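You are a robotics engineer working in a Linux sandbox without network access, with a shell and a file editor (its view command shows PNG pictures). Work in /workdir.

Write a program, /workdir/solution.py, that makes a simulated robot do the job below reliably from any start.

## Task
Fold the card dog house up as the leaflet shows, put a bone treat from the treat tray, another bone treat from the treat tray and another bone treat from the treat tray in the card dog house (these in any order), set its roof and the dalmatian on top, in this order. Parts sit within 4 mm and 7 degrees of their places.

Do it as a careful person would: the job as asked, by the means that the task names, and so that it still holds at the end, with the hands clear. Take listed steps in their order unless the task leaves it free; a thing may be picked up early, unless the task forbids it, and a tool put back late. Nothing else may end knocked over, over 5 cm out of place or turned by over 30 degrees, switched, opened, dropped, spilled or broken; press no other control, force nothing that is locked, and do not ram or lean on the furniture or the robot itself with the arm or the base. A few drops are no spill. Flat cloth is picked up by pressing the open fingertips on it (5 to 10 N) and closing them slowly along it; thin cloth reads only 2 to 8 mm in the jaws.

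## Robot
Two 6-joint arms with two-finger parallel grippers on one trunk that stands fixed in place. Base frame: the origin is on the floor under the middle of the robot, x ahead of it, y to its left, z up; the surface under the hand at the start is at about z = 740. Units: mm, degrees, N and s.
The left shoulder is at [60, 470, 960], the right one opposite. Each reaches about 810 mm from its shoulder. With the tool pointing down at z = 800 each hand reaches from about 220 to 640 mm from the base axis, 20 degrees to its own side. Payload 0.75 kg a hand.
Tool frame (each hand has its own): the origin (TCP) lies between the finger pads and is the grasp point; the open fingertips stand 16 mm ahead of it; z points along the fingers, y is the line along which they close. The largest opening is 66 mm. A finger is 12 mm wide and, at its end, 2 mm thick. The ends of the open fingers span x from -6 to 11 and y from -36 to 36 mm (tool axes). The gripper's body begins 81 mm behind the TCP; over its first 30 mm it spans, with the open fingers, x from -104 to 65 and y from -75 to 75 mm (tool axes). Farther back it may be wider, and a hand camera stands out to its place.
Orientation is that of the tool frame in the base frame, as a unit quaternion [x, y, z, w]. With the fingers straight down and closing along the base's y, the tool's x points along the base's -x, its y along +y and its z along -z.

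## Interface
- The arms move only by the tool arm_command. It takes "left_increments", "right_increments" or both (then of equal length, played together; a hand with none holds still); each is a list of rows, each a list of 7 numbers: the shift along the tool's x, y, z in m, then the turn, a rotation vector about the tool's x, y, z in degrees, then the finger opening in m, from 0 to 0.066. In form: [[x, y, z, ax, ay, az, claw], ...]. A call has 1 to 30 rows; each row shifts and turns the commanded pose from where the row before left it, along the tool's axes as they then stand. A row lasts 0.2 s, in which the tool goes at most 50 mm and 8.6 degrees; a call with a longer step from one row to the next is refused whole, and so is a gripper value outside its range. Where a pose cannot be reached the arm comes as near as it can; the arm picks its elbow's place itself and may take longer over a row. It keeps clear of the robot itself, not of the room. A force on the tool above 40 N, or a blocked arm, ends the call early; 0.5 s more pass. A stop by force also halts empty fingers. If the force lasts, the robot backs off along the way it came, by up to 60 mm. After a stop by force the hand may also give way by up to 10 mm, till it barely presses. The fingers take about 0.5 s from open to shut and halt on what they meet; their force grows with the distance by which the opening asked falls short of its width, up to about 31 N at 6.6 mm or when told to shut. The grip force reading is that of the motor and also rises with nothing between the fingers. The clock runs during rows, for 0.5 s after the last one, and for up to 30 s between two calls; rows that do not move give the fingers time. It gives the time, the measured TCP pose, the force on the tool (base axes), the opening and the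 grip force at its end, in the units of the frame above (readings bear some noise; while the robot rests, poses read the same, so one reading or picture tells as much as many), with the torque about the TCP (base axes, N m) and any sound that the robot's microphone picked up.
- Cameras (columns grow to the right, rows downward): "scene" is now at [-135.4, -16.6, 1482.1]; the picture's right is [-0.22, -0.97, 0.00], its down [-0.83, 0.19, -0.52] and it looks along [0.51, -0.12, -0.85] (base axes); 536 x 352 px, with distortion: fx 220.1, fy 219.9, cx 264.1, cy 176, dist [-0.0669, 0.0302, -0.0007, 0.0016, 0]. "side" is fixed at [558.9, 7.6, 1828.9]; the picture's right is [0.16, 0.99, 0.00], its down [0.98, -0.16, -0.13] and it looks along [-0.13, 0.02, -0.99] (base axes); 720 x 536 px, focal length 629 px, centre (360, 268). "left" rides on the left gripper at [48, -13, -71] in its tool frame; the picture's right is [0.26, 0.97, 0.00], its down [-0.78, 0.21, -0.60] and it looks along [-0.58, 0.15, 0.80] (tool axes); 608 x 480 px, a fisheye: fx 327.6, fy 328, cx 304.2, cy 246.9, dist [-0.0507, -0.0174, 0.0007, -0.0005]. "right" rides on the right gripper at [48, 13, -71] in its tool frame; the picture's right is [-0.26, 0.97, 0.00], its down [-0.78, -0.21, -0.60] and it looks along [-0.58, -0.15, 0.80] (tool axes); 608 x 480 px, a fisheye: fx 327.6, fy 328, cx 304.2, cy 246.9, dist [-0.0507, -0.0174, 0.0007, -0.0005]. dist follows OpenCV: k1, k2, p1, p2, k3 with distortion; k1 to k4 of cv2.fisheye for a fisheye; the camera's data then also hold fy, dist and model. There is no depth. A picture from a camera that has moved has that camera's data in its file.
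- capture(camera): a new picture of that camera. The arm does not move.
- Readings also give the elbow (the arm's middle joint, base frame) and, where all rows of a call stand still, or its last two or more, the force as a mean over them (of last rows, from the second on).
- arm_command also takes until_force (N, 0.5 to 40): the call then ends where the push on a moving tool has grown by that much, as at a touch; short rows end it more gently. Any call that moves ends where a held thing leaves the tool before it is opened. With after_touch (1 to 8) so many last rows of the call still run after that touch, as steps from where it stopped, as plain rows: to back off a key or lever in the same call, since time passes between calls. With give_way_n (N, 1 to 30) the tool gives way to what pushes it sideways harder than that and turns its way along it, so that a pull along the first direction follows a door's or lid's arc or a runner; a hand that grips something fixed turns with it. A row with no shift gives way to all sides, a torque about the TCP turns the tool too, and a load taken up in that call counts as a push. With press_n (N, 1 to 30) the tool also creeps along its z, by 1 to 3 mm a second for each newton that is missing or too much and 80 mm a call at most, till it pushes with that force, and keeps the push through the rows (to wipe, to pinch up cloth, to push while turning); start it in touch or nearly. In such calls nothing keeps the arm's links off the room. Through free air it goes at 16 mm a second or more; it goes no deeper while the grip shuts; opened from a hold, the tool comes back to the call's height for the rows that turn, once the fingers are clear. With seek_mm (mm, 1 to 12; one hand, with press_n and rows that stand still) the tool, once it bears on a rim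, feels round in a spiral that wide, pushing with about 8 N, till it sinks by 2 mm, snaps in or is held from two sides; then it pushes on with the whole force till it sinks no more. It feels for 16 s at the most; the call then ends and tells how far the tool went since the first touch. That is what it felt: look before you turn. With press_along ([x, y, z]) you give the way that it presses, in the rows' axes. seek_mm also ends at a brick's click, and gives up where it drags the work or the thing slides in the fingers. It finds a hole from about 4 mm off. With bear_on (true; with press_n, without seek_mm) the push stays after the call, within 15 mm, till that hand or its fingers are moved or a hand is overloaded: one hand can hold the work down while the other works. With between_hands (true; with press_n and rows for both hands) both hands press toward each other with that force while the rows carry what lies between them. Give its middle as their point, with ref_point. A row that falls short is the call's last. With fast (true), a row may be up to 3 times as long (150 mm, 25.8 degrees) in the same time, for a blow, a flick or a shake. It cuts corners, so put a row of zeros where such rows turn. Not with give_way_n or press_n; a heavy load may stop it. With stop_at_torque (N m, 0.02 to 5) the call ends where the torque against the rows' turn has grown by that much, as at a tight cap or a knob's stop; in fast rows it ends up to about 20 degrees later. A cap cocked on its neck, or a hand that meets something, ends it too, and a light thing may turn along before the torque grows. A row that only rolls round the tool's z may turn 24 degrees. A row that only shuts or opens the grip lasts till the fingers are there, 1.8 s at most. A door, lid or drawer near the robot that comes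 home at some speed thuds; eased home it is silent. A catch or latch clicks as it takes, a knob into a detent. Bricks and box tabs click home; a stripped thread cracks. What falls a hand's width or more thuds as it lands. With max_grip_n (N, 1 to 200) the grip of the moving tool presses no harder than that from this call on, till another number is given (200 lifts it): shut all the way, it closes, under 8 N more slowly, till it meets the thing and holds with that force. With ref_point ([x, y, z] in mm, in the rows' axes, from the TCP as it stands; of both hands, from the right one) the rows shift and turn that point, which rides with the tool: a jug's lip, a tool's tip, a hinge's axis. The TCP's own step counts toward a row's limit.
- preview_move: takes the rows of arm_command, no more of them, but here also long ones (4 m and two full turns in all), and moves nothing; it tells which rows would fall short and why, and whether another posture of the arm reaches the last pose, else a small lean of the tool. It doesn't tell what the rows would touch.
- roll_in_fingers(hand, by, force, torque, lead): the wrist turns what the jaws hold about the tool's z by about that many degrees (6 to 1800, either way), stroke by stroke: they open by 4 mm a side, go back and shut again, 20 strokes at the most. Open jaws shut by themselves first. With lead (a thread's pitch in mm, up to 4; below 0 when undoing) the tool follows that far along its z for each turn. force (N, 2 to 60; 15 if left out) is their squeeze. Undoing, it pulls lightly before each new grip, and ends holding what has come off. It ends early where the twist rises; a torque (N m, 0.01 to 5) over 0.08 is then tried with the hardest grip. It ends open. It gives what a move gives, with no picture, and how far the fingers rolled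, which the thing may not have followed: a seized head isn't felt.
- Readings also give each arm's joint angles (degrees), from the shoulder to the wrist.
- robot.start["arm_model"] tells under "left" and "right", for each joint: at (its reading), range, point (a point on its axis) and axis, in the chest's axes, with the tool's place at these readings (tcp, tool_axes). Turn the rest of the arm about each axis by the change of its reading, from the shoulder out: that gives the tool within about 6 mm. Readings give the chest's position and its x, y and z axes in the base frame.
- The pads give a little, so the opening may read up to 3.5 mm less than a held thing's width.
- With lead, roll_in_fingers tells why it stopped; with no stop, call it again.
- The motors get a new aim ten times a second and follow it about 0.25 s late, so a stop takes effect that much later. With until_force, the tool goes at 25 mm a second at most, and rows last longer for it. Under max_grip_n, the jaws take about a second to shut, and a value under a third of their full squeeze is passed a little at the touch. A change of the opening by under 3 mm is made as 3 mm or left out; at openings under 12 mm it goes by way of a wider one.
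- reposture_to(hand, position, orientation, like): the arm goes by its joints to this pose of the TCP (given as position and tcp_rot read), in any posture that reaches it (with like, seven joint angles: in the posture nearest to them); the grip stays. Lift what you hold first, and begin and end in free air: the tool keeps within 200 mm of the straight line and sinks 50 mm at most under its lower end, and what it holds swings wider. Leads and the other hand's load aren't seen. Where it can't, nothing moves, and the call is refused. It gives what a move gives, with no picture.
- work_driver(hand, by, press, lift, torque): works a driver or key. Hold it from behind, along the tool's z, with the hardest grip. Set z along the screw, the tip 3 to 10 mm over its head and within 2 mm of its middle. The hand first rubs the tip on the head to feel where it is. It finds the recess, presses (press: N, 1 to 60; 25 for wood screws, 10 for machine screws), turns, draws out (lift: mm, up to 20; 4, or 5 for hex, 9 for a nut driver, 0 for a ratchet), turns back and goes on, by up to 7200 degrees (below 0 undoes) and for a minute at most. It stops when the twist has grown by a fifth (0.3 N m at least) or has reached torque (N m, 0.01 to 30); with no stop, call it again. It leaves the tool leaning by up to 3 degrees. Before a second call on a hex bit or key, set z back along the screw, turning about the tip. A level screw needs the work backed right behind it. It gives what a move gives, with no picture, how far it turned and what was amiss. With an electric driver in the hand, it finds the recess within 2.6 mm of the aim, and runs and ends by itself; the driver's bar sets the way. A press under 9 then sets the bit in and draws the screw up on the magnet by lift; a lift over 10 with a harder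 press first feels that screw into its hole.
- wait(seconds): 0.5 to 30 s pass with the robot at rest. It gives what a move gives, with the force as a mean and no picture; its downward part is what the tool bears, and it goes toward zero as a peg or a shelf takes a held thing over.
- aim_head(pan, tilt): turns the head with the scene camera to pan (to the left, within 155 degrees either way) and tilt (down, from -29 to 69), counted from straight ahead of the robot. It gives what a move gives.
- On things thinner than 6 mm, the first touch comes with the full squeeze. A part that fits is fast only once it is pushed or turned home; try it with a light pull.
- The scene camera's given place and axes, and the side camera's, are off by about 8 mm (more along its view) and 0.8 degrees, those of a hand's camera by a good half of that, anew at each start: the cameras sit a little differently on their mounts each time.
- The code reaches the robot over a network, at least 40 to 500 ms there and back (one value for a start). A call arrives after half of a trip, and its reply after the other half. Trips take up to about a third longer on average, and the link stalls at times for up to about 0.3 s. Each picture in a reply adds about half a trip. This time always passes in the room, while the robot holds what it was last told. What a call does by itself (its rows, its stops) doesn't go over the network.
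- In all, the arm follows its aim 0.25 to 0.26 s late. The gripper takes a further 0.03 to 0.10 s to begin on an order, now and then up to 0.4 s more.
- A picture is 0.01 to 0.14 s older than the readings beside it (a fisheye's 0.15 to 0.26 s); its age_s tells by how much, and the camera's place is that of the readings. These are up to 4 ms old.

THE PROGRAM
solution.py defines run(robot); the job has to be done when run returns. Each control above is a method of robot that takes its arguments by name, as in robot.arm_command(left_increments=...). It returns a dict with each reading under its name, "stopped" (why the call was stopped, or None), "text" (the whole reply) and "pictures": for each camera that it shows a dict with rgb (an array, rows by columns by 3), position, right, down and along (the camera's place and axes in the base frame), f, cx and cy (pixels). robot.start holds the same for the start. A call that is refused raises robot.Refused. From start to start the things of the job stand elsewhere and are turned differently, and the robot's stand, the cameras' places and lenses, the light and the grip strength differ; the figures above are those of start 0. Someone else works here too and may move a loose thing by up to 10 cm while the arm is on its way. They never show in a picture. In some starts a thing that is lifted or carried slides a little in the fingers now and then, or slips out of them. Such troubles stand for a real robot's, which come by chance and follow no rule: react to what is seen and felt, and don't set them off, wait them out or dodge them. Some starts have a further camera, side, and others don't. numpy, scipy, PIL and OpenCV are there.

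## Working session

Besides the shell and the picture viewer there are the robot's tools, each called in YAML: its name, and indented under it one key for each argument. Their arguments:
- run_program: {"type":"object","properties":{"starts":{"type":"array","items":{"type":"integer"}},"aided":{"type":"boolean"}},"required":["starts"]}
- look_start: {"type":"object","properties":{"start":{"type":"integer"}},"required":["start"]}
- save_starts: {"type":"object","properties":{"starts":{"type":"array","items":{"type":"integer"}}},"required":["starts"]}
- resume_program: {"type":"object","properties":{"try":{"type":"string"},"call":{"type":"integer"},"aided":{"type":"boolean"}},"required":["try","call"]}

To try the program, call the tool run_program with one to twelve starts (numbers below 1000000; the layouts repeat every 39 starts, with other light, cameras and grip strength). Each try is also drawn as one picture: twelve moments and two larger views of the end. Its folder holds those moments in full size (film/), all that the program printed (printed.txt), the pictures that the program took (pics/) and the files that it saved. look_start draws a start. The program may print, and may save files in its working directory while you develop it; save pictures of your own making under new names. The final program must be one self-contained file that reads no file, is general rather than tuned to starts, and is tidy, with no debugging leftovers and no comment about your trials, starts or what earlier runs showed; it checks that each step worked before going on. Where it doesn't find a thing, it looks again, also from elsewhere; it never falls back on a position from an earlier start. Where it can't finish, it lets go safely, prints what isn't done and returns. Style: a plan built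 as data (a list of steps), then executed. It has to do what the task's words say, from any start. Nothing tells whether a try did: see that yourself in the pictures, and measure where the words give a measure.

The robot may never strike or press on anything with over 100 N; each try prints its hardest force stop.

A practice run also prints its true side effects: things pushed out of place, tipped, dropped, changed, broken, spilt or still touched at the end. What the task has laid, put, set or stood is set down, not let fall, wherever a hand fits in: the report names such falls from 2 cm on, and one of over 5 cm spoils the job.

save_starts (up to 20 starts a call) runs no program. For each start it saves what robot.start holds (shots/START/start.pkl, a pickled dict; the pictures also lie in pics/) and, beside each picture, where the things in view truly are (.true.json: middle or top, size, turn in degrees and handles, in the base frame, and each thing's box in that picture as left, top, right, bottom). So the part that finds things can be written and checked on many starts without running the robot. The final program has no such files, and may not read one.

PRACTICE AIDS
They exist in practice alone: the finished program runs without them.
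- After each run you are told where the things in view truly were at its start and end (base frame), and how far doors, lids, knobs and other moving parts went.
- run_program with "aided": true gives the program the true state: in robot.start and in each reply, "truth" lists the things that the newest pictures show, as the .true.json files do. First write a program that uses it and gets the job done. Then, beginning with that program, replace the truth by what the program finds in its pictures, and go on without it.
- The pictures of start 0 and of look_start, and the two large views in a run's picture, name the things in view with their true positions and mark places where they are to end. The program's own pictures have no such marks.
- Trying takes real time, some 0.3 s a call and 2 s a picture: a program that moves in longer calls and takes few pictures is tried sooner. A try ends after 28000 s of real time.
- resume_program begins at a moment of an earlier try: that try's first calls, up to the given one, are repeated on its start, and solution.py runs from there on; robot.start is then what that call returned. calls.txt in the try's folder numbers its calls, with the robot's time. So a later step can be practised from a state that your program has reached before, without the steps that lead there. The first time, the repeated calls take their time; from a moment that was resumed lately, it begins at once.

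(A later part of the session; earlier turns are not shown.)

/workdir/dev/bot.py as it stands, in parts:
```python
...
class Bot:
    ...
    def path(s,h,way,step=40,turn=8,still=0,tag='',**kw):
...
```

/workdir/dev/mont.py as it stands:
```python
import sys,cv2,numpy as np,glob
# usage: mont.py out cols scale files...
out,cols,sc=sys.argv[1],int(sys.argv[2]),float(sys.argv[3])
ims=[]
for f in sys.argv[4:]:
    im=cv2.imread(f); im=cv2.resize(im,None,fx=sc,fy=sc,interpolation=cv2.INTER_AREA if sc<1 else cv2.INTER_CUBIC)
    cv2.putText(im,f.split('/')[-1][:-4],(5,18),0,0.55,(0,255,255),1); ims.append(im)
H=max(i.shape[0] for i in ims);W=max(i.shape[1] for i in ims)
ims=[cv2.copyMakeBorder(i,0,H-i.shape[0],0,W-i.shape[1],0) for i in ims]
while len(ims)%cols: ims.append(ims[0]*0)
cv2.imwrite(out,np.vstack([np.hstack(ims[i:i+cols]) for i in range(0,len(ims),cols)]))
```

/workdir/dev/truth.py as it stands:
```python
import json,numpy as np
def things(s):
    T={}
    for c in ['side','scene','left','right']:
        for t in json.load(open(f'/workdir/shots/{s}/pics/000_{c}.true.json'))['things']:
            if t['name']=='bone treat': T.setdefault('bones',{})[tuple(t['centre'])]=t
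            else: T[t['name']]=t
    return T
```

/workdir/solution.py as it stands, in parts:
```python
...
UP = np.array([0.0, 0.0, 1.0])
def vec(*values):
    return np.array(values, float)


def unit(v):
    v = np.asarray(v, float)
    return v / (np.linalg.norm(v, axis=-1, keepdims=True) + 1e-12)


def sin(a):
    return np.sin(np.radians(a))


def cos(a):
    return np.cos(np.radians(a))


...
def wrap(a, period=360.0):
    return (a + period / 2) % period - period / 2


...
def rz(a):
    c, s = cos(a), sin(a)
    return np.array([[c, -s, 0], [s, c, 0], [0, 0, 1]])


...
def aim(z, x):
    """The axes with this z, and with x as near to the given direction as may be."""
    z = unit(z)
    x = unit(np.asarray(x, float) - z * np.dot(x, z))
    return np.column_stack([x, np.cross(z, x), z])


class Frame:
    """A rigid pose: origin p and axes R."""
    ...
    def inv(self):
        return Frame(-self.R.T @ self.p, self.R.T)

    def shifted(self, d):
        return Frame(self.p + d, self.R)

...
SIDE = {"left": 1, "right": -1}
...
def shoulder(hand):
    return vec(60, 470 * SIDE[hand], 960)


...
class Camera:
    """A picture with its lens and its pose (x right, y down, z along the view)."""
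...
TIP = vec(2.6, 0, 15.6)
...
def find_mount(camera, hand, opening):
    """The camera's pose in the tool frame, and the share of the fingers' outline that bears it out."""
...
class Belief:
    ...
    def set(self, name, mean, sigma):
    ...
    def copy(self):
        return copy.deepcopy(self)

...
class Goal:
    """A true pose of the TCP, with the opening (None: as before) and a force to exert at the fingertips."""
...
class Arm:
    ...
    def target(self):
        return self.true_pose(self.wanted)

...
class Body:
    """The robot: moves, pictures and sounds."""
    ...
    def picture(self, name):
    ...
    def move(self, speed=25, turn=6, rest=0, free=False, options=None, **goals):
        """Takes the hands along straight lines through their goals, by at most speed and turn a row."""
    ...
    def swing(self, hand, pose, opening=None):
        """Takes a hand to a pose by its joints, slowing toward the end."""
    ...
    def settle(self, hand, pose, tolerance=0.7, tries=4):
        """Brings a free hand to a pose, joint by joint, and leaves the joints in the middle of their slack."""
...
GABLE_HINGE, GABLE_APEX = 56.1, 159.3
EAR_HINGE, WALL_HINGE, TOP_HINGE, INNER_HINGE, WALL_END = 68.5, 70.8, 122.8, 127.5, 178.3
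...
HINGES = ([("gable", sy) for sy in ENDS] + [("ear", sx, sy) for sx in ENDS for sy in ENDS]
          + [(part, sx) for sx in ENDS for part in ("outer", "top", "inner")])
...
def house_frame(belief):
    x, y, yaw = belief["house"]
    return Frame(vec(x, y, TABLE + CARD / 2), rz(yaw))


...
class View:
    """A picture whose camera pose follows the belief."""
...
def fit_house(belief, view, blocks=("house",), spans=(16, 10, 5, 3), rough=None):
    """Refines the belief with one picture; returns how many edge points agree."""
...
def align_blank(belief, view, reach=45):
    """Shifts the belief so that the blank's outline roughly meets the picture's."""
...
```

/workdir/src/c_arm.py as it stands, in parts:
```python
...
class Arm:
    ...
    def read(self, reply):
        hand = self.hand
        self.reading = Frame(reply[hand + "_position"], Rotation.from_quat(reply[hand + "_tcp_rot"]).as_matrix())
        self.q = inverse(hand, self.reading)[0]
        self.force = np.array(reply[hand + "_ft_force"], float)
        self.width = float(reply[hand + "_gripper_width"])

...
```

View /workdir/v/a.png

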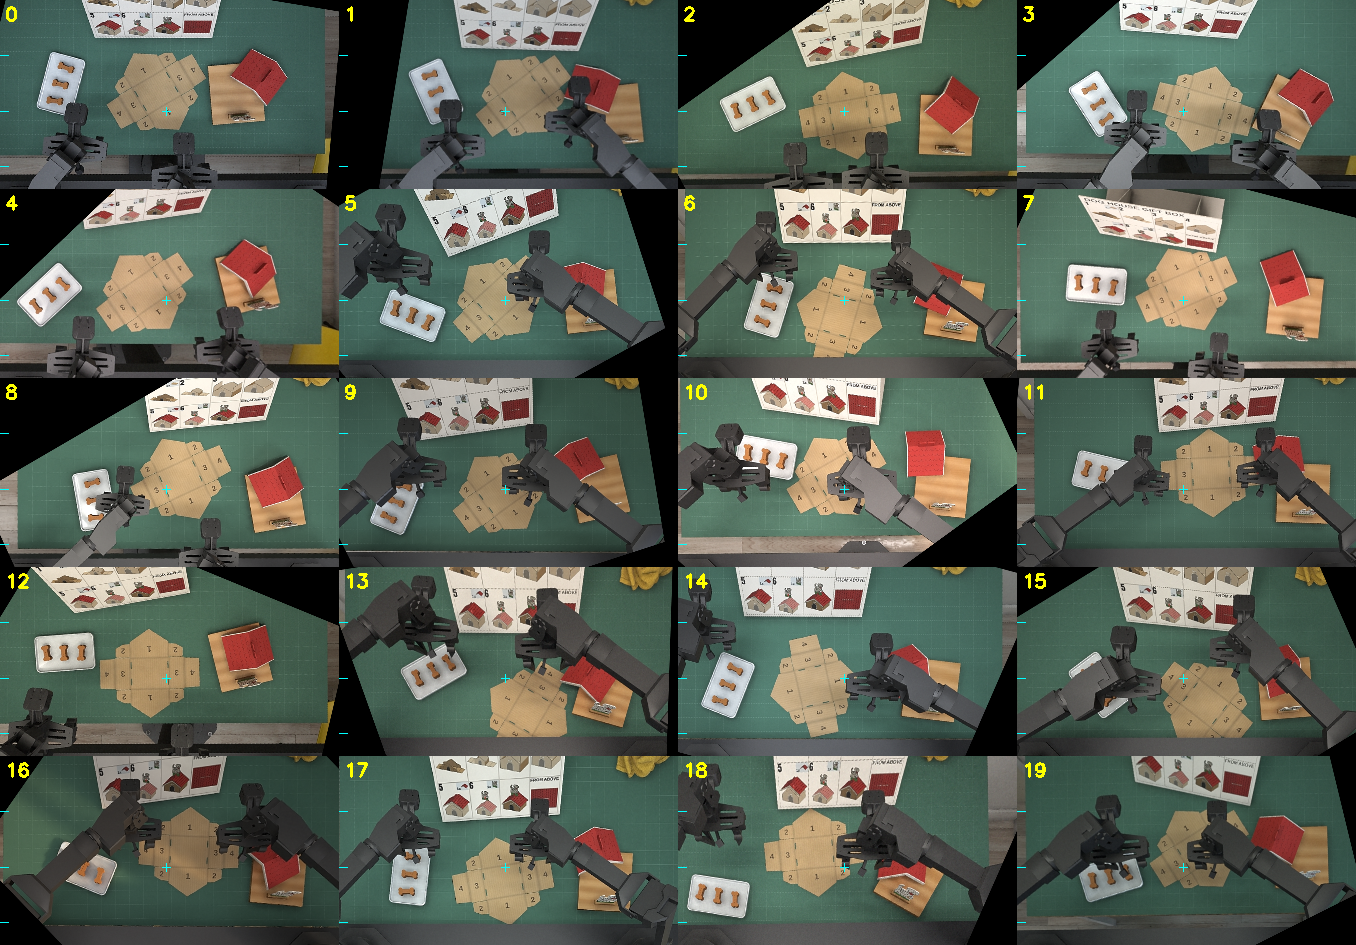

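View /workdir/v/b.png

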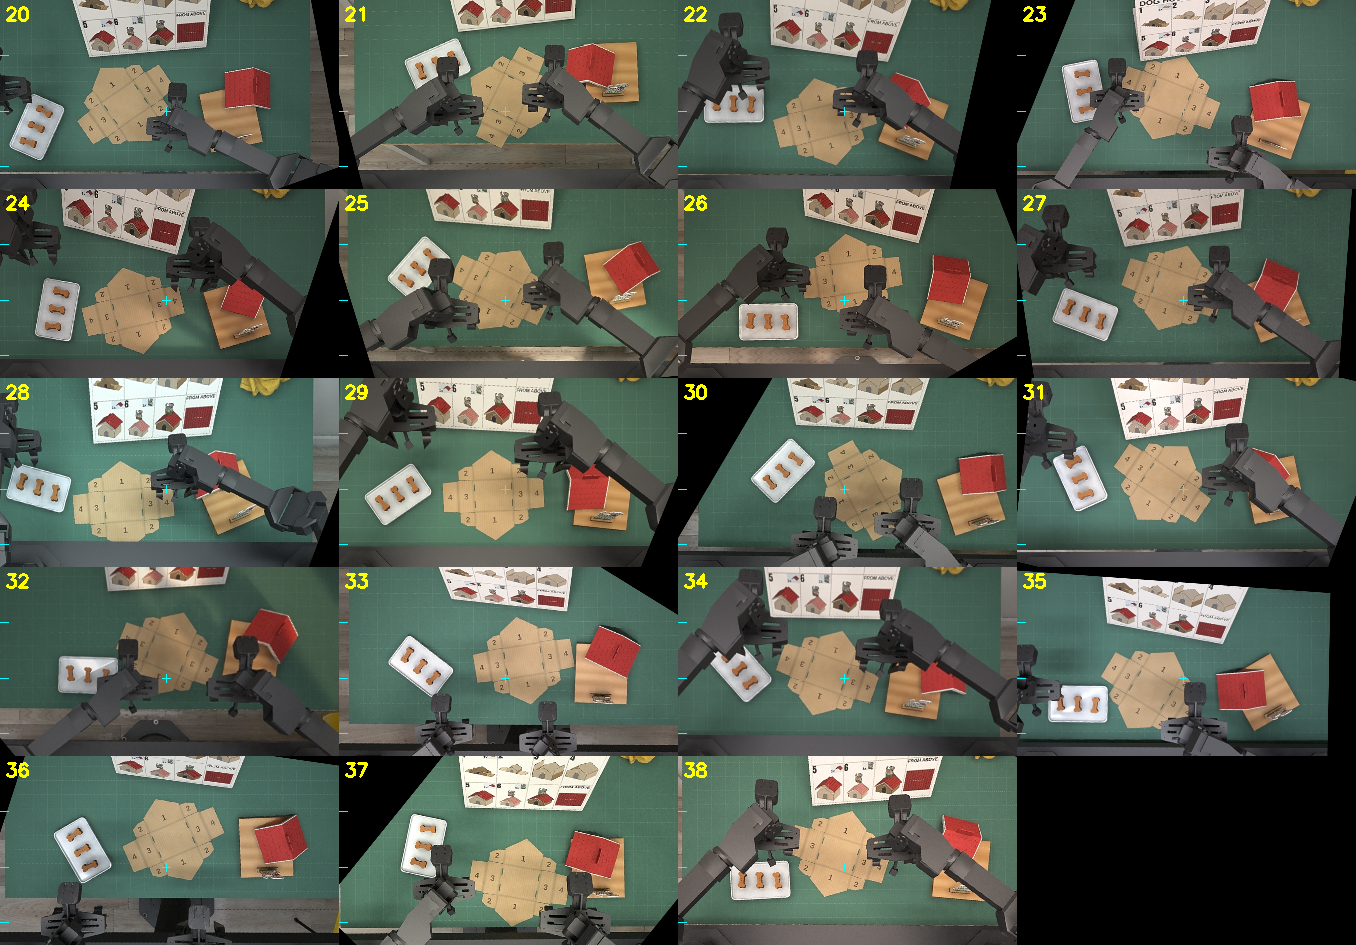

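```bash
cd /workdir && cat > dev/lab.py <<'E'


import pickle,base64,zlib
np.set_printoptions(precision=1, suppress=True, linewidth=200)
NAMES={('gable',-1):'front gable',('gable',1):'back gable',('ear',-1,-1):'left front ear',('ear',-1,1):'left back ear',('ear',1,-1):'right front ear',('ear',1,1):'right back ear',
 ('outer',-1):'left outer wall',('top',-1):'left wall top',('inner',-1):'left inner wall',('outer',1):'right outer wall',('top',1):'right wall top',('inner',1):'right inner wall'}
L,RT='left','right'
OTHER={L:RT,RT:L}
class Spy:
    def __init__(s,r): s.r=r; s.start=r.start; s.truth=r.start.get('truth'); s.n=0
    def __getattr__(s,k):
        f=getattr(s.r,k)
        if k=='Refused': return f
        def g(**kw):
            out=f(**kw); s.n+=1
            if 'truth' in out: s.truth=out['truth']
            if k=='capture': s.pic=out['pictures'][kw['camera']]
            if 'sound' in out['text'] or 'heard' in out['text']: print('   SOUND',[l for l in out['text'].split('\n') if 'sound' in l or 'heard' in l],[k for k in out if 'ound' in k or 'hear' in k])
            return out
        return g
def pack(o):
    if isinstance(o,Frame): return ('F',o.p,o.R)
    return o
def unpack(o): return Frame(o[1],o[2]) if isinstance(o,tuple) and o[:1]==('F',) else o
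class Lab(Body):
    def __init__(s,robot):
        Body.__init__(s,Spy(robot)); s.log=[]
        if STATE:
            n,(s.belief.x,s.belief.P,s.belief.index),arms=pickle.loads(zlib.decompress(base64.b64decode(STATE))); s.robot.n=n
            for h,d in arms.items(): s.arms[h].__dict__.update({k:unpack(v) for k,v in d.items()})
            return
        H=[t for t in robot.start['truth'] if t['name']=='card dog house'][0]
        s.belief.set('house',[*H['centre'][:2],H['yaw']],[.5,.5,.4]); s.belief.set('folds',np.zeros(12),np.full(12,.01))
        for h,a in s.arms.items():
            c=Camera(robot.start['pictures'][h]); a.mount,ok=find_mount(c,h,a.width)
            v=View(c,a); fit_house(s.belief,v,rough=align_blank(s.belief,v))
    def mark(s,name):
        st=(s.robot.n,(s.belief.x,s.belief.P,s.belief.index),{h:{k:pack(v) for k,v in a.__dict__.items() if k!='belief'} for h,a in s.arms.items()})
        open(name+'.state','w').write(base64.b64encode(zlib.compress(pickle.dumps(st))).decode()); print('MARK',name,s.robot.n)
    @property
    def H(s): return house_frame(s.belief)
    def look(s,h,tag='',quiet=True):
        a=s.arms[h]; p0=a.pose(TIP); v=View(s.picture(h),a); s.adopt(); s.rec(h,tag); n=fit_house(s.belief,v); d=a.pose(TIP)-p0
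        if not quiet or n<25 or np.abs(d).max()>3: print('  look',h[0],n,'corr',d,'house',s.belief['house'])
    def rec(s,c,tag):
        s.log.append(dict(cam=c,tag=tag,n=s.robot.n,pic=s.robot.pic,truth=s.robot.truth,belief=s.belief.copy(),arms={h:(a.q.copy(),a.mount.p,a.mount.R,a.width) for h,a in s.arms.items()}))
    def save(s):
        for l in s.log: b=l['belief']; l['belief']=(b.x,b.P,b.index)
        pickle.dump(s.log,open('log.pkl','wb'))
    def adopt(s):
        T={t['name']:t for t in s.robot.truth}
        for k,hn in enumerate(HINGES):
            t=T.get('card dog house '+NAMES[hn])
            if t: s.belief.x[s.belief.index['folds'][k]]=t['now']
        t=T.get('card dog house')
        if t and np.abs(np.r_[t['centre'][:2],0]-s.belief['house']*[1,1,0]).max()+abs(wrap(t['yaw']-s.belief['house'][2]))>1.5: s.belief.set('house',[*t['centre'][:2],t['yaw']],[.4,.4,.3])
        return t
    def spy(s,c='side',tag=''):
        s.picture(c); t=s.adopt(); s.rec(c,tag)
        out=[hn[0][0]+''.join('+' if x>0 else '-' for x in hn[1:])+' %.0f'%v for hn,v in zip(HINGES,s.belief['folds']) if abs(v)>.6]
        print('  #%d'%s.robot.n,tag,'|',', '.join(out),'|',t and (*map(int,t['centre']),t['yaw'],t['tilt']))
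    def tell(s,h,tag='',off=TIP,F=None):
        F=F or s.H
        a=s.arms[h]; print(' ',tag,h[0],'tip',F.inv()(a.pose(off)),'err',(a.pose(off)-a.target(off))@F.R,'F',(a.force@F.R).round(),'w',a.width)
def run(robot):
    b=Lab(robot)
    try: trial(b)
    except Stopped as e: print('STOPPED',e); b.spy()
    finally: b.save()
E
cat > dev/mk.sh <<'E'
#!/bin/bash
# mk.sh [-s state] files...
cd /workdir; S=""; if [ "$1" = "-s" ]; then S=$(cat $2); shift 2; fi
(cat src/[a-e]_*.py; echo "STATE='$S'"; cat dev/lab.py "$@") > solution.py; python3 -m py_compile solution.py
E
cat > dev/prim.py <<'E'
def tipat(p,R,off=TIP): return Frame(np.asarray(p,float)-R@off,R)
def park(b,h):
    b.swing(h,Frame([330,260*SIDE[h],960],aim(-UP,[-1,0,0])))
def rise(b,h,z=880):
    a=b.arms[h]; t=a.target
    b.move(speed=5,**{h:Goal(t.shifted(8*UP))})
    b.move(**{h:t.shifted((max(z-t(TIP)[2],10))*UP)})
def lean(h,p,angle,x):
    d=unit((p-shoulder(h))*[1,1,0]); return aim(d*sin(angle)-UP*cos(angle),x)
def press(b,h,pf,R,opening,force=12,side=(0,0,0)):
    b.swing(h,tipat(pf()+130*UP,R),opening); b.look(h)
    b.move(free=True,**{h:tipat(pf()+16*UP,R)}); b.look(h)
    b.settle(h,tipat(pf()+6*UP,R),1.5)
    b.move(rest=1,**{h:Goal(tipat(pf()+UP,R),None,-force*UP+side)}); b.tell(h,'press')
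def flap_frame(b,part,s):
    return b.H@Frame(R=rz({('gable',1):0,('gable',-1):180,('wall',1):-90,('wall',-1):90}[part,s]))
def work_R(F,t): return aim(F.R@vec(0,-sin(t),-cos(t)),F.R@vec(1,0,0)*-np.sign(F.R[0,0]))
def outer_off(F,R,opening): return TIP+vec(0,np.sign(R[:,1]@F.R[:,1])*opening/2,0)
def lift(b,h,part,s,end=60,preload=6,opening=50,t0=5):
    hinge,radius=(GABLE_HINGE,GABLE_APEX-GABLE_HINGE) if part=='gable' else (INNER_HINGE,WALL_END-INNER_HINGE)
    Ff=lambda: flap_frame(b,part,s); F=Ff(); R=work_R(F,t0); off=outer_off(F,R,opening); y=hinge+radius
    b.swing(h,tipat(F([0,y+15,110]),R,off),opening); b.look(h)
    b.move(free=True,**{h:tipat(Ff()([0,y+7,15]),R,off)}); b.look(h); F=Ff()
    b.settle(h,tipat(F([0,y+5,4]),R,off)); b.tell(h,'',off,F)
    b.move(speed=2,rest=1,**{h:Goal(tipat(F([0,y+3,-1]),R,off),None,-2*UP)}); b.tell(h,'down',off,F)
    o=OTHER[h]; hold=b.arms[o]; P=hold.target; N=hold.push[2]*UP
    def g(a): return Goal(tipat(F([0,hinge+radius*cos(a),-1+radius*sin(a)]),work_R(F,t0+min(a,30)*.4),off),None,F.R@vec(0,-preload*cos(a),-preload*sin(a)-(a==0)))
    def gh(a): return Goal(P,None,N+F.R@vec(0,.5*preload*cos(a),0))
    b.move(speed=2,rest=1,**{h:g(0),o:gh(0)}); b.tell(h,'in',off,F)
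    aa=np.linspace(0,end,13)[1:]
    b.move(speed=3,**{h:[g(a) for a in aa],o:[gh(a) for a in aa]}); b.tell(h,'top',off,F); b.spy(h,'lifted')
    t=b.arms[h].target
    b.move(speed=6,**{h:[t.shifted(F.R@vec(0,8*cos(end),8*sin(end))),t.shifted(F.R@vec(0,35,35))],o:[gh(90)]*2}); b.spy(h,'released')
def fold(b,name): return b.belief['folds'][HINGES.index(name)]
def push_gable(b,h,s,targets):
    F=flap_frame(b,'gable',s); rho=85; opening=24
    def pose(a,r=rho):
        R=work_R(F,np.interp(a,[30,70,120],[35,30,18])); return tipat(F([0,GABLE_HINGE+r*cos(a)+sin(a),r*sin(a)-cos(a)]),R,outer_off(F,R,opening))
    a0=fold(b,('gable',s))
    b.swing(h,pose(a0-14,150).shifted(50*UP),opening)
    b.move(**{h:[pose(a0-14,135),pose(a0-12)]},speed=12,free=True); b.spy(h,'under')
    for end in targets:
        b.move(speed=5,rest=1,**{h:[pose(a) for a in np.linspace(a0-10,end,10)]}); b.spy(h,'pushed %d'%end)
        a0=end-35
        b.move(speed=8,**{h:[pose(a) for a in np.linspace(end,a0-5,5)]}); b.spy(h,'back')
    b.move(**{h:pose(fold(b,('gable',s))-3,140)},speed=12)
def drag(b,h,local,goal,R0,opening=66,force=10):
    press(b,h,lambda:b.H(local),R0,opening,force)
    H0=b.H; y0=b.belief['house'].copy(); d=np.r_[goal[:2]-y0[:2],wrap(goal[2]-y0[2])]
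    P=H0.inv()@b.arms[h].target; way=[]
    for k in np.linspace(0,1,10)[1:]:
        way.append(Goal(Frame(H0.p+[*(k*d[:2]),0],rz(k*d[2])@H0.R)@P,None,-force*UP))
    b.move(speed=6,turn=4,rest=2,**{h:way}); b.tell(h,'dragged'); rise(b,h); b.spy(h,'goal %s'%goal)
E
cat > dev/e7.py <<'E'
def trial(b):
    park(b,L); park(b,RT); b.spy()
    s=int(np.sign(b.H.R[1,1]))
    F=flap_frame(b,'gable',s); p=F([0,-45,0])
    press(b,RT,lambda:flap_frame(b,'gable',s)([0,-45,0]),lean(RT,p,28,[-1,0,0]),0)
    lift(b,L,'gable',s,end=70)
    push_gable(b,L,s,[90,105,115])
    rise(b,L); rise(b,RT); b.spy()
    b.mark('a')
E
dev/mk.sh dev/prim.py dev/e7.py; python3 - <<'E'
import sys; sys.path.insert(0,'dev')
from truth import things
for s in (14,6,28,17): T=things(s); print(s,[(k,T[k]['centre'],T[k]['yaw']) for k in ('card dog house','red dog house roof','stamped dalmatian')])
E
```

```text
14 [('card dog house', [373.0, 110.0, 741.0], -167.0), ('red dog house roof', [425.0, -210.0, 792.0], 21.0), ('stamped dalmatian', [281.0, -297.0, 804.0], -97.0)]
6 [('card dog house', [345.0, 31.0, 741.0], 165.0), ('red dog house roof', [438.0, -321.0, 792.0], -23.0), ('stamped dalmatian', [289.0, -365.0, 804.0], -99.0)]
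28 [('card dog house', [330.0, 157.0, 741.0], -85.0), ('red dog house roof', [429.0, -165.0, 792.0], -78.0), ('stamped dalmatian', [286.0, -251.0, 804.0], -66.0)]
17 [('card dog house', [349.0, 1.0, 741.0], -80.0), ('red dog house roof', [453.0, -329.0, 792.0], 105.0), ('stamped dalmatian', [268.0, -360.0, 804.0], -93.0)]
```

run_program:
  starts: [14]
  aided: true

```text
start 14: the program ran to its end; ended at 72 s after 43 calls; force stops 0; side effects: none; picture: runs/012_start14/film.png
truly, at the start (base frame, mm): card dog house middle [373.0, 110.0, 741.0], turned -167.0 degrees; bone treat middle [318.0, 443.0, 753.0], turned 75.0 degrees; card dog house inside top [374.0, 106.0, 742.0], turned -167.0 degrees; bone treat middle [430.0, 390.0, 753.0], turned 61.0 degrees; bone treat middle [374.0, 416.0, 753.0], turned 68.0 degrees; red dog house roof middle [425.0, -210.0, 792.0], turned 21.0 degrees; stamped dalmatian middle [281.0, -297.0, 804.0], turned -97.0 degrees; treat tray middle [374.0, 416.0, 746.0], turned 68.0 degrees; card dog house right back ear middle [301.0, 11.0, 741.0], turned to 0.0 degrees (shut 90.0, open 0.0); card dog house right wall top middle [251.0, 82.0, 741.0], turned to -0.0 degrees (shut 90.0, open 0.0); card dog house back gable middle [395.0, 15.0, 741.0], turned to -0.0 degrees (shut 90.0, open 0.0); card dog house right outer wall middle [279.0, 89.0, 741.0], turned to 0.0 degrees (shut 90.0, open 0.0); card dog house right inner wall middle [224.0, 76.0, 741.0], turned to -0.0 degrees (shut 90.0, open 0.0); card dog house left front ear middle [446.0, 209.0, 741.0], turned to -0.0 degrees (shut 90.0, open 0.0); card dog house front gable middle [352.0, 205.0, 741.0], turned to -0.0 degrees (shut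 90.0, open 0.0); card dog house right front ear middle [265.0, 168.0, 741.0], turned to 0.0 degrees (shut 90.0, open 0.0)
truly, at the end (base frame, mm): card dog house middle [382.0, 101.0, 741.0], turned -172.0 degrees; bone treat middle [318.0, 443.0, 753.0], turned 75.0 degrees; card dog house inside top [383.0, 97.0, 742.0], turned -172.0 degrees; bone treat middle [430.0, 390.0, 753.0], turned 61.0 degrees; bone treat middle [374.0, 416.0, 753.0], turned 68.0 degrees; red dog house roof middle [425.0, -210.0, 792.0], turned 21.0 degrees; stamped dalmatian middle [281.0, -297.0, 804.0], turned -97.0 degrees; card dog house front gable middle [372.0, 177.0, 777.0], turned to 60.6 degrees (shut 90.0, open 0.0); card dog house right front ear middle [281.0, 155.0, 762.0], turned to 0.0 degrees (shut 90.0, open 0.0); card dog house back gable middle [396.0, 4.0, 741.0], turned to 0.0 degrees (shut 90.0, open 0.0); card dog house right back ear middle [302.0, 8.0, 741.0], turned to 0.1 degrees (shut 90.0, open 0.0); card dog house left front ear middle [465.0, 182.0, 762.0], turned to 0.0 degrees (shut 90.0, open 0.0); card dog house right outer wall middle [286.0, 87.0, 741.0], turned to 0.1 degrees (shut 90.0, open 0.0); card dog house left back ear middle [486.0, 35.0, 741.0], turned to 0.1 degrees (shut 90.0, open 0.0); card dog house left outer wall middle [478.0, 115.0, 741.0], turned to 0.2 degrees (shut 90.0, open 0.0); card dog house right wall top middle [258.0, 83.0, 741.0], turned to -0.0 degrees (shut 90.0, open 0.0)
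truly, parts that move: card dog house right back ear turns from 90 (shut) to 0 (open) degrees: 0 at the start, 0 to 0.1 on the way, 0.1 at the end; card dog house right wall top turns from 90 (shut) to 0 (open) degrees: -0 at the start, -0 to -0 on the way, -0 at the end; card dog house back gable turns from 90 (shut) to 0 (open) degrees: -0 at the start, -0 to -0 on the way, 0 at the end; card dog house right outer wall turns from 90 (shut) to 0 (open) degrees: 0 at the start, 0 to 0.1 on the way, 0.1 at the end; card dog house right inner wall turns from 90 (shut) to 0 (open) degrees: -0 at the start, -0 to -0 on the way, -0 at the end; card dog house left front ear turns from 90 (shut) to 0 (open) degrees: -0 at the start, -0 to -0 on the way, 0 at the end; card dog house front gable turns from 90 (shut) to 0 (open) degrees: -0 at the start, -0 to 113.9 on the way, 60.6 at the end; card dog house right front ear turns from 90 (shut) to 0 (open) degrees: 0 at the start, 0 to 0 on the way, 0 at the end
  #3  |  | (373, 110, 741, -167.0, 0)
  look r 109 corr [ 1.3 -4.7  0.3] house [ 373.   110.1 -166.9]
  press r tip [ 0.7 45.3  3.7] err [0.6 0.2 2.7] F [ 5.  6. 21.] w 0.0
   l tip [  0.3 164.2   4.2] err [ 0.3 -0.1  0.2] F [-1.  0.  1.] w 49.9
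  down l tip [ -0.3 164.2   2.3] err [-0.3  1.8  3.3] F [-7. 10. 20.] w 51.1
  in l tip [ -0.1 162.1   2.2] err [-0.   2.7  3.2] F [-4. 21. 22.] w 54.3
  top l tip [-5.2 93.1 88.4] err [-5.2  1.7 -7.5] F [-3.  4.  1.] w 50.6
  #20 lifted | g- 68 | (374, 111, 741, -167.0, 0)
  #22 released | g- 32 | (374, 111, 741, -167.0, 0)
  #25 under | g- 28 | (383, 101, 741, -172.0, 0)
  #27 pushed 90 | g- 100 | (384, 101, 741, -172.0, 0)
  #29 back | g- 66 | (384, 101, 741, -172.0, 0)
  #31 pushed 105 | g- 114 | (384, 101, 741, -172.0, 0)
  #33 back | g- 63 | (384, 101, 741, -172.0, 0)
  #35 pushed 115 | g- 111 | (384, 101, 741, -172.0, 0)
  #37 back | g- 72 | (384, 101, 741, -172.0, 0)
  #43  | g- 61 | (382, 101, 741, -172.0, 0)
MARK a 43
```

```bash
cd /workdir && ls runs/012_start14/pics/*.png | tr '\n' ' '; python3 dev/mont.py v/a.png 4 0.75 $(ls runs/012_start14/pics/0[2-4]*.png | head -8)
```

```text
runs/012_start14/pics/000_left.png runs/012_start14/pics/000_right.png runs/012_start14/pics/000_scene.png runs/012_start14/pics/000_side.png runs/012_start14/pics/004_side.png runs/012_start14/pics/006_right.png runs/012_start14/pics/008_right.png runs/012_start14/pics/013_left.png runs/012_start14/pics/015_left.png runs/012_start14/pics/024_left.png runs/012_start14/pics/027_left.png runs/012_start14/pics/031_left.png runs/012_start14/pics/034_left.png runs/012_start14/pics/036_left.png runs/012_start14/pics/039_left.png runs/012_start14/pics/041_left.png runs/012_start14/pics/044_left.png runs/012_start14/pics/046_left.png runs/012_start14/pics/053_side.png 
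```

View /workdir/v/a.png

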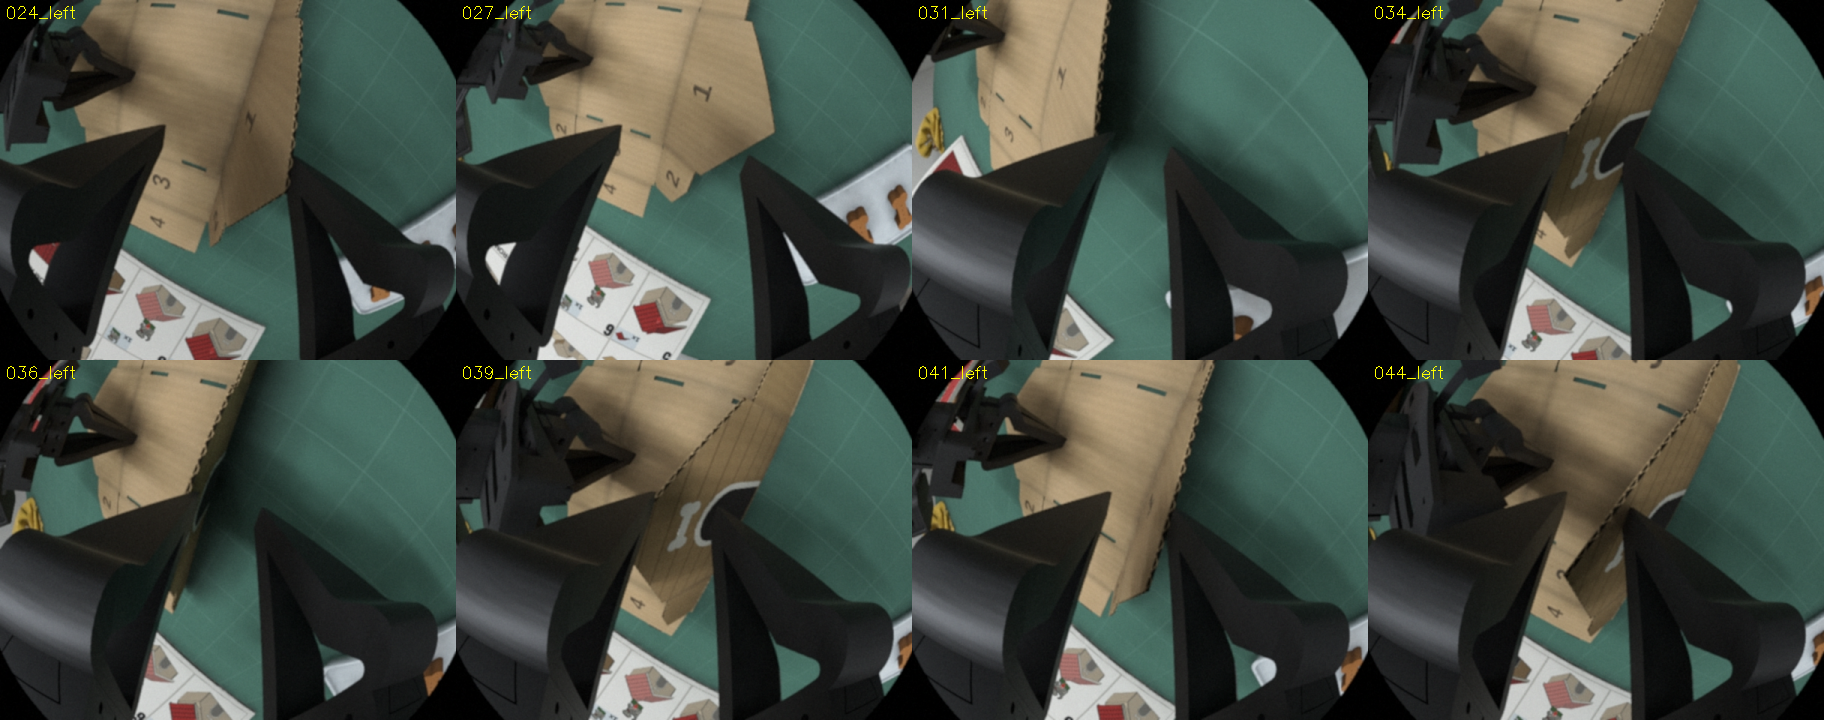

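```bash
cd /workdir && python3 - <<'E'
s=open('dev/prim.py').read()
a=s.index('def push_gable'); e=s.index('def drag')
s=s[:a]+'''def push_gable(b,h,s,targets,away=None):
    F=flap_frame(b,'gable',s); rho=86
    def pose(a,r=rho):
        R=work_R(F,np.interp(a,[30,80,160],[40,32,15])); return tipat(F([0,GABLE_HINGE+r*cos(a)+3.5*sin(a),r*sin(a)-2*cos(a)]),R)
    a0=fold(b,('gable',s))
    b.move(**{h:[Goal(pose(a0,150),0),pose(a0-22,130),pose(a0-18)]},speed=15,free=True); b.spy(h,'under')
    for end in targets:
        b.move(speed=5,rest=1,**{h:[pose(a) for a in np.linspace(a0-15,end,10)]}); b.spy(h,'pushed %d'%end)
        a0=.62*(end-16)
        b.move(speed=8,**{h:[pose(a) for a in np.linspace(end,a0-15,7)]}); b.spy(h,'back')
    b.move(**{h:pose(a0-15,140)},speed=12)
'''+s[e:]
s=s.replace("F([0,y+5,4])","F([0,y+4,5])").replace("F([0,y+3,-1])","F([0,y+3,0])")
s=s.replace("aa=np.linspace(0,end,13)[1:]","aa=np.r_[np.arange(1,6)*57/radius,np.linspace(0,end,13)[2:]]")
open('dev/prim.py','w').write(s)
E
cat > dev/e7.py <<'E'
def trial(b):
    park(b,L); park(b,RT); b.spy()
    s=int(np.sign(b.H.R[1,1]))
    F=flap_frame(b,'gable',s); p=F([0,-45,0])
    press(b,RT,lambda:flap_frame(b,'gable',s)([0,-100,0]),lean(RT,p,25,[-1,0,0]),0)
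    lift(b,L,'gable',s,end=90)
    push_gable(b,L,s,[90,130,150,162])
    rise(b,L); rise(b,RT); b.spy()
    b.mark('a')
E
dev/mk.sh dev/prim.py dev/e7.py
```

```text
(no output)
```

run_program:
  starts: [14]
  aided: true

```text
start 14: the program ran to its end; ended at 100 s after 52 calls; force stops 0; side effects: none; picture: runs/013_start14/film.png
truly, at the start (base frame, mm): card dog house middle [373.0, 110.0, 741.0], turned -167.0 degrees; bone treat middle [318.0, 443.0, 753.0], turned 75.0 degrees; card dog house inside top [374.0, 106.0, 742.0], turned -167.0 degrees; bone treat middle [430.0, 390.0, 753.0], turned 61.0 degrees; bone treat middle [374.0, 416.0, 753.0], turned 68.0 degrees; red dog house roof middle [425.0, -210.0, 792.0], turned 21.0 degrees; stamped dalmatian middle [281.0, -297.0, 804.0], turned -97.0 degrees; treat tray middle [374.0, 416.0, 746.0], turned 68.0 degrees; card dog house right back ear middle [301.0, 11.0, 741.0], turned to 0.0 degrees (shut 90.0, open 0.0); card dog house right wall top middle [251.0, 82.0, 741.0], turned to -0.0 degrees (shut 90.0, open 0.0); card dog house back gable middle [395.0, 15.0, 741.0], turned to -0.0 degrees (shut 90.0, open 0.0); card dog house right outer wall middle [279.0, 89.0, 741.0], turned to 0.0 degrees (shut 90.0, open 0.0); card dog house right inner wall middle [224.0, 76.0, 741.0], turned to -0.0 degrees (shut 90.0, open 0.0); card dog house left front ear middle [446.0, 209.0, 741.0], turned to -0.0 degrees (shut 90.0, open 0.0); card dog house front gable middle [352.0, 205.0, 741.0], turned to -0.0 degrees (shut 90.0, open 0.0); card dog house right front ear middle [265.0, 168.0, 741.0], turned to 0.0 degrees (shut 90.0, open 0.0)
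truly, at the end (base frame, mm): card dog house middle [375.0, 107.0, 741.0], turned -168.0 degrees; bone treat middle [318.0, 443.0, 753.0], turned 75.0 degrees; card dog house inside top [376.0, 103.0, 742.0], turned -168.0 degrees; bone treat middle [430.0, 390.0, 753.0], turned 61.0 degrees; bone treat middle [374.0, 416.0, 753.0], turned 68.0 degrees; red dog house roof middle [425.0, -210.0, 792.0], turned 21.0 degrees; stamped dalmatian middle [281.0, -297.0, 804.0], turned -97.0 degrees; card dog house front gable middle [363.0, 163.0, 783.0], turned to 88.6 degrees (shut 90.0, open 0.0); card dog house back gable middle [395.0, 12.0, 743.0], turned to 2.4 degrees (shut 90.0, open 0.0); card dog house right front ear middle [272.0, 151.0, 765.0], turned to -18.7 degrees (shut 90.0, open 0.0); card dog house left front ear middle [451.0, 189.0, 765.0], turned to -18.8 degrees (shut 90.0, open 0.0); card dog house right back ear middle [301.0, 9.0, 742.0], turned to 0.1 degrees (shut 90.0, open 0.0); card dog house left back ear middle [483.0, 48.0, 742.0], turned to 0.1 degrees (shut 90.0, open 0.0); card dog house right outer wall middle [280.0, 87.0, 741.0], turned to 0.1 degrees (shut 90.0, open 0.0); card dog house left outer wall middle [470.0, 128.0, 741.0], turned to 0.1 degrees (shut 90.0, open 0.0); card dog house right wall top middle [252.0, 81.0, 741.0], turned to -0.0 degrees (shut 90.0, open 0.0)
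truly, parts that move: card dog house right back ear turns from 90 (shut) to 0 (open) degrees: 0 at the start, 0 to 0.1 on the way, 0.1 at the end; card dog house right wall top turns from 90 (shut) to 0 (open) degrees: -0 at the start, -0 to -0 on the way, -0 at the end; card dog house back gable turns from 90 (shut) to 0 (open) degrees: -0 at the start, -0 to 10 on the way, 2.4 at the end; card dog house right outer wall turns from 90 (shut) to 0 (open) degrees: 0 at the start, 0 to 0.2 on the way, 0.1 at the end; card dog house right inner wall turns from 90 (shut) to 0 (open) degrees: -0 at the start, -0 to -0 on the way, -0 at the end; card dog house left front ear turns from 90 (shut) to 0 (open) degrees: -0 at the start, -33.3 to -0 on the way, -18.8 at the end; card dog house front gable turns from 90 (shut) to 0 (open) degrees: -0 at the start, -0 to 159 on the way, 88.6 at the end; card dog house right front ear turns from 90 (shut) to 0 (open) degrees: 0 at the start, -33.3 to 0 on the way, -18.7 at the end
  #3  |  | (373, 110, 741, -167.0, 0)
  press r tip [  0.8 100.3   3.3] err [0.8 0.2 2.3] F [ 7.  8. 22.] w 0.0
   l tip [  0.1 162.4   4.7] err [ 0.1 -0.9 -0.2] F [ 1. -0.  2.] w 49.9
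  down l tip [  0.5 161.1   1.8] err [ 0.5 -1.2  1.8] F [-6.  6. 13.] w 50.6
  in l tip [  0.6 159.1   1.6] err [ 0.7 -0.3  2.7] F [-3. 20. 21.] w 53.6
  top l tip [-1.6 64.7 91.6] err [ -1.6   8.6 -10.6] F [-4.  5.  1.] w 50.4
  #23 lifted | g- 74, g+ 9 | (374, 111, 750, -167.0, 9)
  #25 released | g- 36 | (374, 112, 742, -167.0, 1)
  #27 under | g- 36, g+ 1 | (374, 112, 742, -167.0, 1)
  #29 pushed 90 | g- 76, g+ 9 | (374, 112, 750, -167.0, 9)
  #31 back | g- 39, g+ 4 | (374, 112, 744, -167.0, 4)
  #34 pushed 130 | g- 128, g+ 10 | (374, 111, 751, -167.0, 10)
  #36 back | g- 65, g+ 4 | (374, 112, 745, -167.0, 4)
  #39 pushed 150 | g- 151, g+ 7, e-- -14, e+- -14 | (374, 112, 748, -167.0, 7)
  #41 back | g- 81, g+ 4, e-- -6, e+- -6 | (374, 112, 745, -167.0, 4)
  #44 pushed 162 | g- 159, e-- -33, e+- -33 | (378, 110, 741, -168.0, 0)
  #46 back | g- 89, g+ 2, e-- -19, e+- -19 | (379, 110, 743, -168.0, 2)
  #52  | g- 89, g+ 2, e-- -19, e+- -19 | (375, 107, 741, -168.0, 0)
MARK a 52
```

```bash
cd /workdir && python3 - <<'E'
s=open('dev/prim.py').read()
s=s.replace("""    for end in targets:
""","""    for end,secs in targets:
""").replace("b.spy(h,'pushed %d'%end)","b.spy(h,'pushed %d'%end)\n        if secs: b.robot.wait(seconds=secs)").replace("a0=.62*(end-16)","a0=.5*(end-16)")
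s+='''
def backstop(b,h,s):
    """h stands on the mat behind the raised gable s"""
    Ff=lambda: flap_frame(b,'gable',s); F=Ff(); R=work_R(F,30)
    b.swing(h,tipat(F([0,GABLE_HINGE+50,130]),R),0); b.look(h)
    b.move(free=True,**{h:tipat(Ff()([0,GABLE_HINGE+12,15]),R)}); b.look(h); F=Ff()
    b.settle(h,tipat(F([0,GABLE_HINGE+6,6]),R),1)
    b.move(rest=1,**{h:Goal(tipat(F([0,GABLE_HINGE+5,2]),R),None,-7*UP)}); b.tell(h,'stop',F=F)
'''
open('dev/prim.py','w').write(s)
E
cat > dev/e7.py <<'E'
def trial(b):
    park(b,L); park(b,RT); b.spy()
    s=int(np.sign(b.H.R[1,1]))
    F=flap_frame(b,'gable',s); p=F([0,-45,0])
    press(b,RT,lambda:flap_frame(b,'gable',s)([0,-75,0]),lean(RT,p,25,[-1,0,0]),0)
    lift(b,L,'gable',s,end=80)
    push_gable(b,L,s,[(125,0),(125,0),(125,30),(125,30),(140,30)])
    rise(b,L); rise(b,RT); b.spy(); park(b,RT)
    b.mark('a')
E
dev/mk.sh dev/prim.py dev/e7.py
```

```text
(no output)
```

run_program:
  starts: [6]
  aided: true

```text
start 6: the program ran to its end; ended at 52 s after 28 calls; force stops 1, the hardest at 48 N; side effects: kennel back is still touched; treat is still touched; picture: runs/014_start6/film.png
truly, at the start (base frame, mm): card dog house middle [345.0, 31.0, 741.0], turned 165.0 degrees; bone treat middle [438.0, 262.0, 753.0], turned -100.0 degrees; card dog house inside top [344.0, 27.0, 742.0], turned 165.0 degrees; bone treat middle [322.0, 306.0, 753.0], turned -114.0 degrees; bone treat middle [380.0, 284.0, 753.0], turned -107.0 degrees; red dog house roof middle [438.0, -321.0, 792.0], turned -23.0 degrees; stamped dalmatian middle [289.0, -365.0, 804.0], turned -99.0 degrees; card dog house back gable middle [319.0, -63.0, 741.0], turned to -0.0 degrees (shut 90.0, open 0.0);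 treat tray middle [380.0, 284.0, 746.0], turned -107.0 degrees; card dog house left back ear middle [413.0, -71.0, 741.0], turned to 0.0 degrees (shut 90.0, open 0.0); card dog house front gable middle [371.0, 125.0, 741.0], turned to -0.0 degrees (shut 90.0, open 0.0); card dog house right front ear middle [277.0, 134.0, 741.0], turned to 0.0 degrees (shut 90.0, open 0.0); card dog house right back ear middle [234.0, -22.0, 741.0], turned to 0.0 degrees (shut 90.0, open 0.0); card dog house left front ear middle [456.0, 84.0, 741.0], turned to -0.0 degrees (shut 90.0, open 0.0); card dog house left outer wall middle [439.0, 5.0, 741.0], turned to 0.0 degrees (shut 90.0, open 0.0); card dog house left wall top middle [466.0, -2.0, 741.0], turned to -0.0 degrees (shut 90.0, open 0.0)
truly, at the end (base frame, mm): card dog house middle [346.0, 32.0, 741.0], turned 164.0 degrees; bone treat middle [449.0, 245.0, 764.0], turned -95.0 degrees; card dog house inside top [345.0, 28.0, 742.0], turned 164.0 degrees; bone treat middle [332.0, 291.0, 753.0], turned -112.0 degrees; bone treat middle [391.0, 271.0, 753.0], turned -105.0 degrees; red dog house roof middle [438.0, -321.0, 792.0], turned -23.0 degrees; stamped dalmatian middle [289.0, -365.0, 804.0], turned -99.0 degrees; card dog house back gable middle [320.0, -62.0, 741.0], turned to -0.0 degrees (shut 90.0, open 0.0); treat tray middle [391.0, 270.0, 746.0], turned -105.0 degrees; card dog house left back ear middle [414.0, -70.0, 741.0], turned to 0.0 degrees (shut 90.0, open 0.0); card dog house right back ear middle [235.0, -21.0, 741.0], turned to 0.0 degrees (shut 90.0, open 0.0); card dog house front gable middle [372.0, 126.0, 746.0], turned to 6.5 degrees (shut 90.0, open 0.0); card dog house left outer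 wall middle [439.0, 6.0, 741.0], turned to 0.0 degrees (shut 90.0, open 0.0); card dog house right outer wall middle [252.0, 58.0, 741.0], turned to 0.0 degrees (shut 90.0, open 0.0); card dog house left front ear middle [457.0, 84.0, 744.0], turned to 0.0 degrees (shut 90.0, open 0.0); card dog house left wall top middle [466.0, -2.0, 741.0], turned to -0.0 degrees (shut 90.0, open 0.0)
truly, parts that move: card dog house back gable turns from 90 (shut) to 0 (open) degrees: -0 at the start, -0 to -0 on the way, -0 at the end; card dog house left back ear turns from 90 (shut) to 0 (open) degrees: 0 at the start, 0 to 0 on the way, 0 at the end; card dog house front gable turns from 90 (shut) to 0 (open) degrees: -0 at the start, -0 to 6.5 on the way, 6.5 at the end; card dog house right front ear turns from 90 (shut) to 0 (open) degrees: 0 at the start, 0 to 0 on the way, -0 at the end; card dog house right back ear turns from 90 (shut) to 0 (open) degrees: 0 at the start, 0 to 0 on the way, 0 at the end; card dog house left front ear turns from 90 (shut) to 0 (open) degrees: -0 at the start, -0 to -0 on the way, 0 at the end; card dog house left outer wall turns from 90 (shut) to 0 (open) degrees: 0 at the start, 0 to 0 on the way, 0 at the end; card dog house left wall top turns from 90 (shut) to 0 (open) degrees: -0 at the start, -0 to -0 on the way, -0 at the end
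  #3  |  | (345, 31, 741, 165.0, 0)
  press r tip [-0.5 75.9  2.5] err [-0.5  0.9  1.6] F [ 1.  3. 19.] w 0.0
   l tip [ -0.1 163.2   5. ] err [-0.1 -0.2  0. ] F [-2.  2.  1.] w 50.0
  down l tip [ -0.  162.7  -0.3] err [-0.   0.4 -0.3] F [-1. -0.  2.] w 50.0
  in l tip [ -2.7 156.4  -1.1] err [-2.6 -2.9 -0.1] F [-4. 13.  8.] w 52.9
  top l tip [-7.7 76.  88.8] err [ -7.6   1.9 -11.8] F [-4.  2.  1.] w 50.0
  #24 lifted | g- 6 | (346, 32, 741, 164.0, 0)
  #26 released | g- 6 | (346, 32, 741, 164.0, 0)
STOPPED stopped in row 18 (left hand): the force on the tool passed its limit at 48 N (the readings are from after the stop); the commanded pose is now the measured one
  #28  | g- 6 | (346, 32, 741, 164.0, 0)
```

```bash
cd /workdir && ls runs/014_start6/pics/*.png | tr '\n' ' '; python3 dev/mont.py v/a.png 3 0.9 $(ls runs/014_start6/pics/0[1-4]*.png | tail -5) runs/014_start6/film/$(ls runs/014_start6/film | sed -n 9p); ls runs/014_start6/film
```

```text
runs/014_start6/pics/000_left.png runs/014_start6/pics/000_right.png runs/014_start6/pics/000_scene.png runs/014_start6/pics/000_side.png runs/014_start6/pics/004_side.png runs/014_start6/pics/006_right.png runs/014_start6/pics/009_right.png runs/014_start6/pics/015_left.png runs/014_start6/pics/017_left.png runs/014_start6/pics/031_left.png runs/014_start6/pics/033_left.png runs/014_start6/pics/036_side.png 00_0s.png
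01_5s.png
02_10s.png
03_10s.png
04_17s.png
05_23s.png
06_28s.png
07_35s.png
08_42s.png
09_42s.png
10_51s.png
11_52s.png
```

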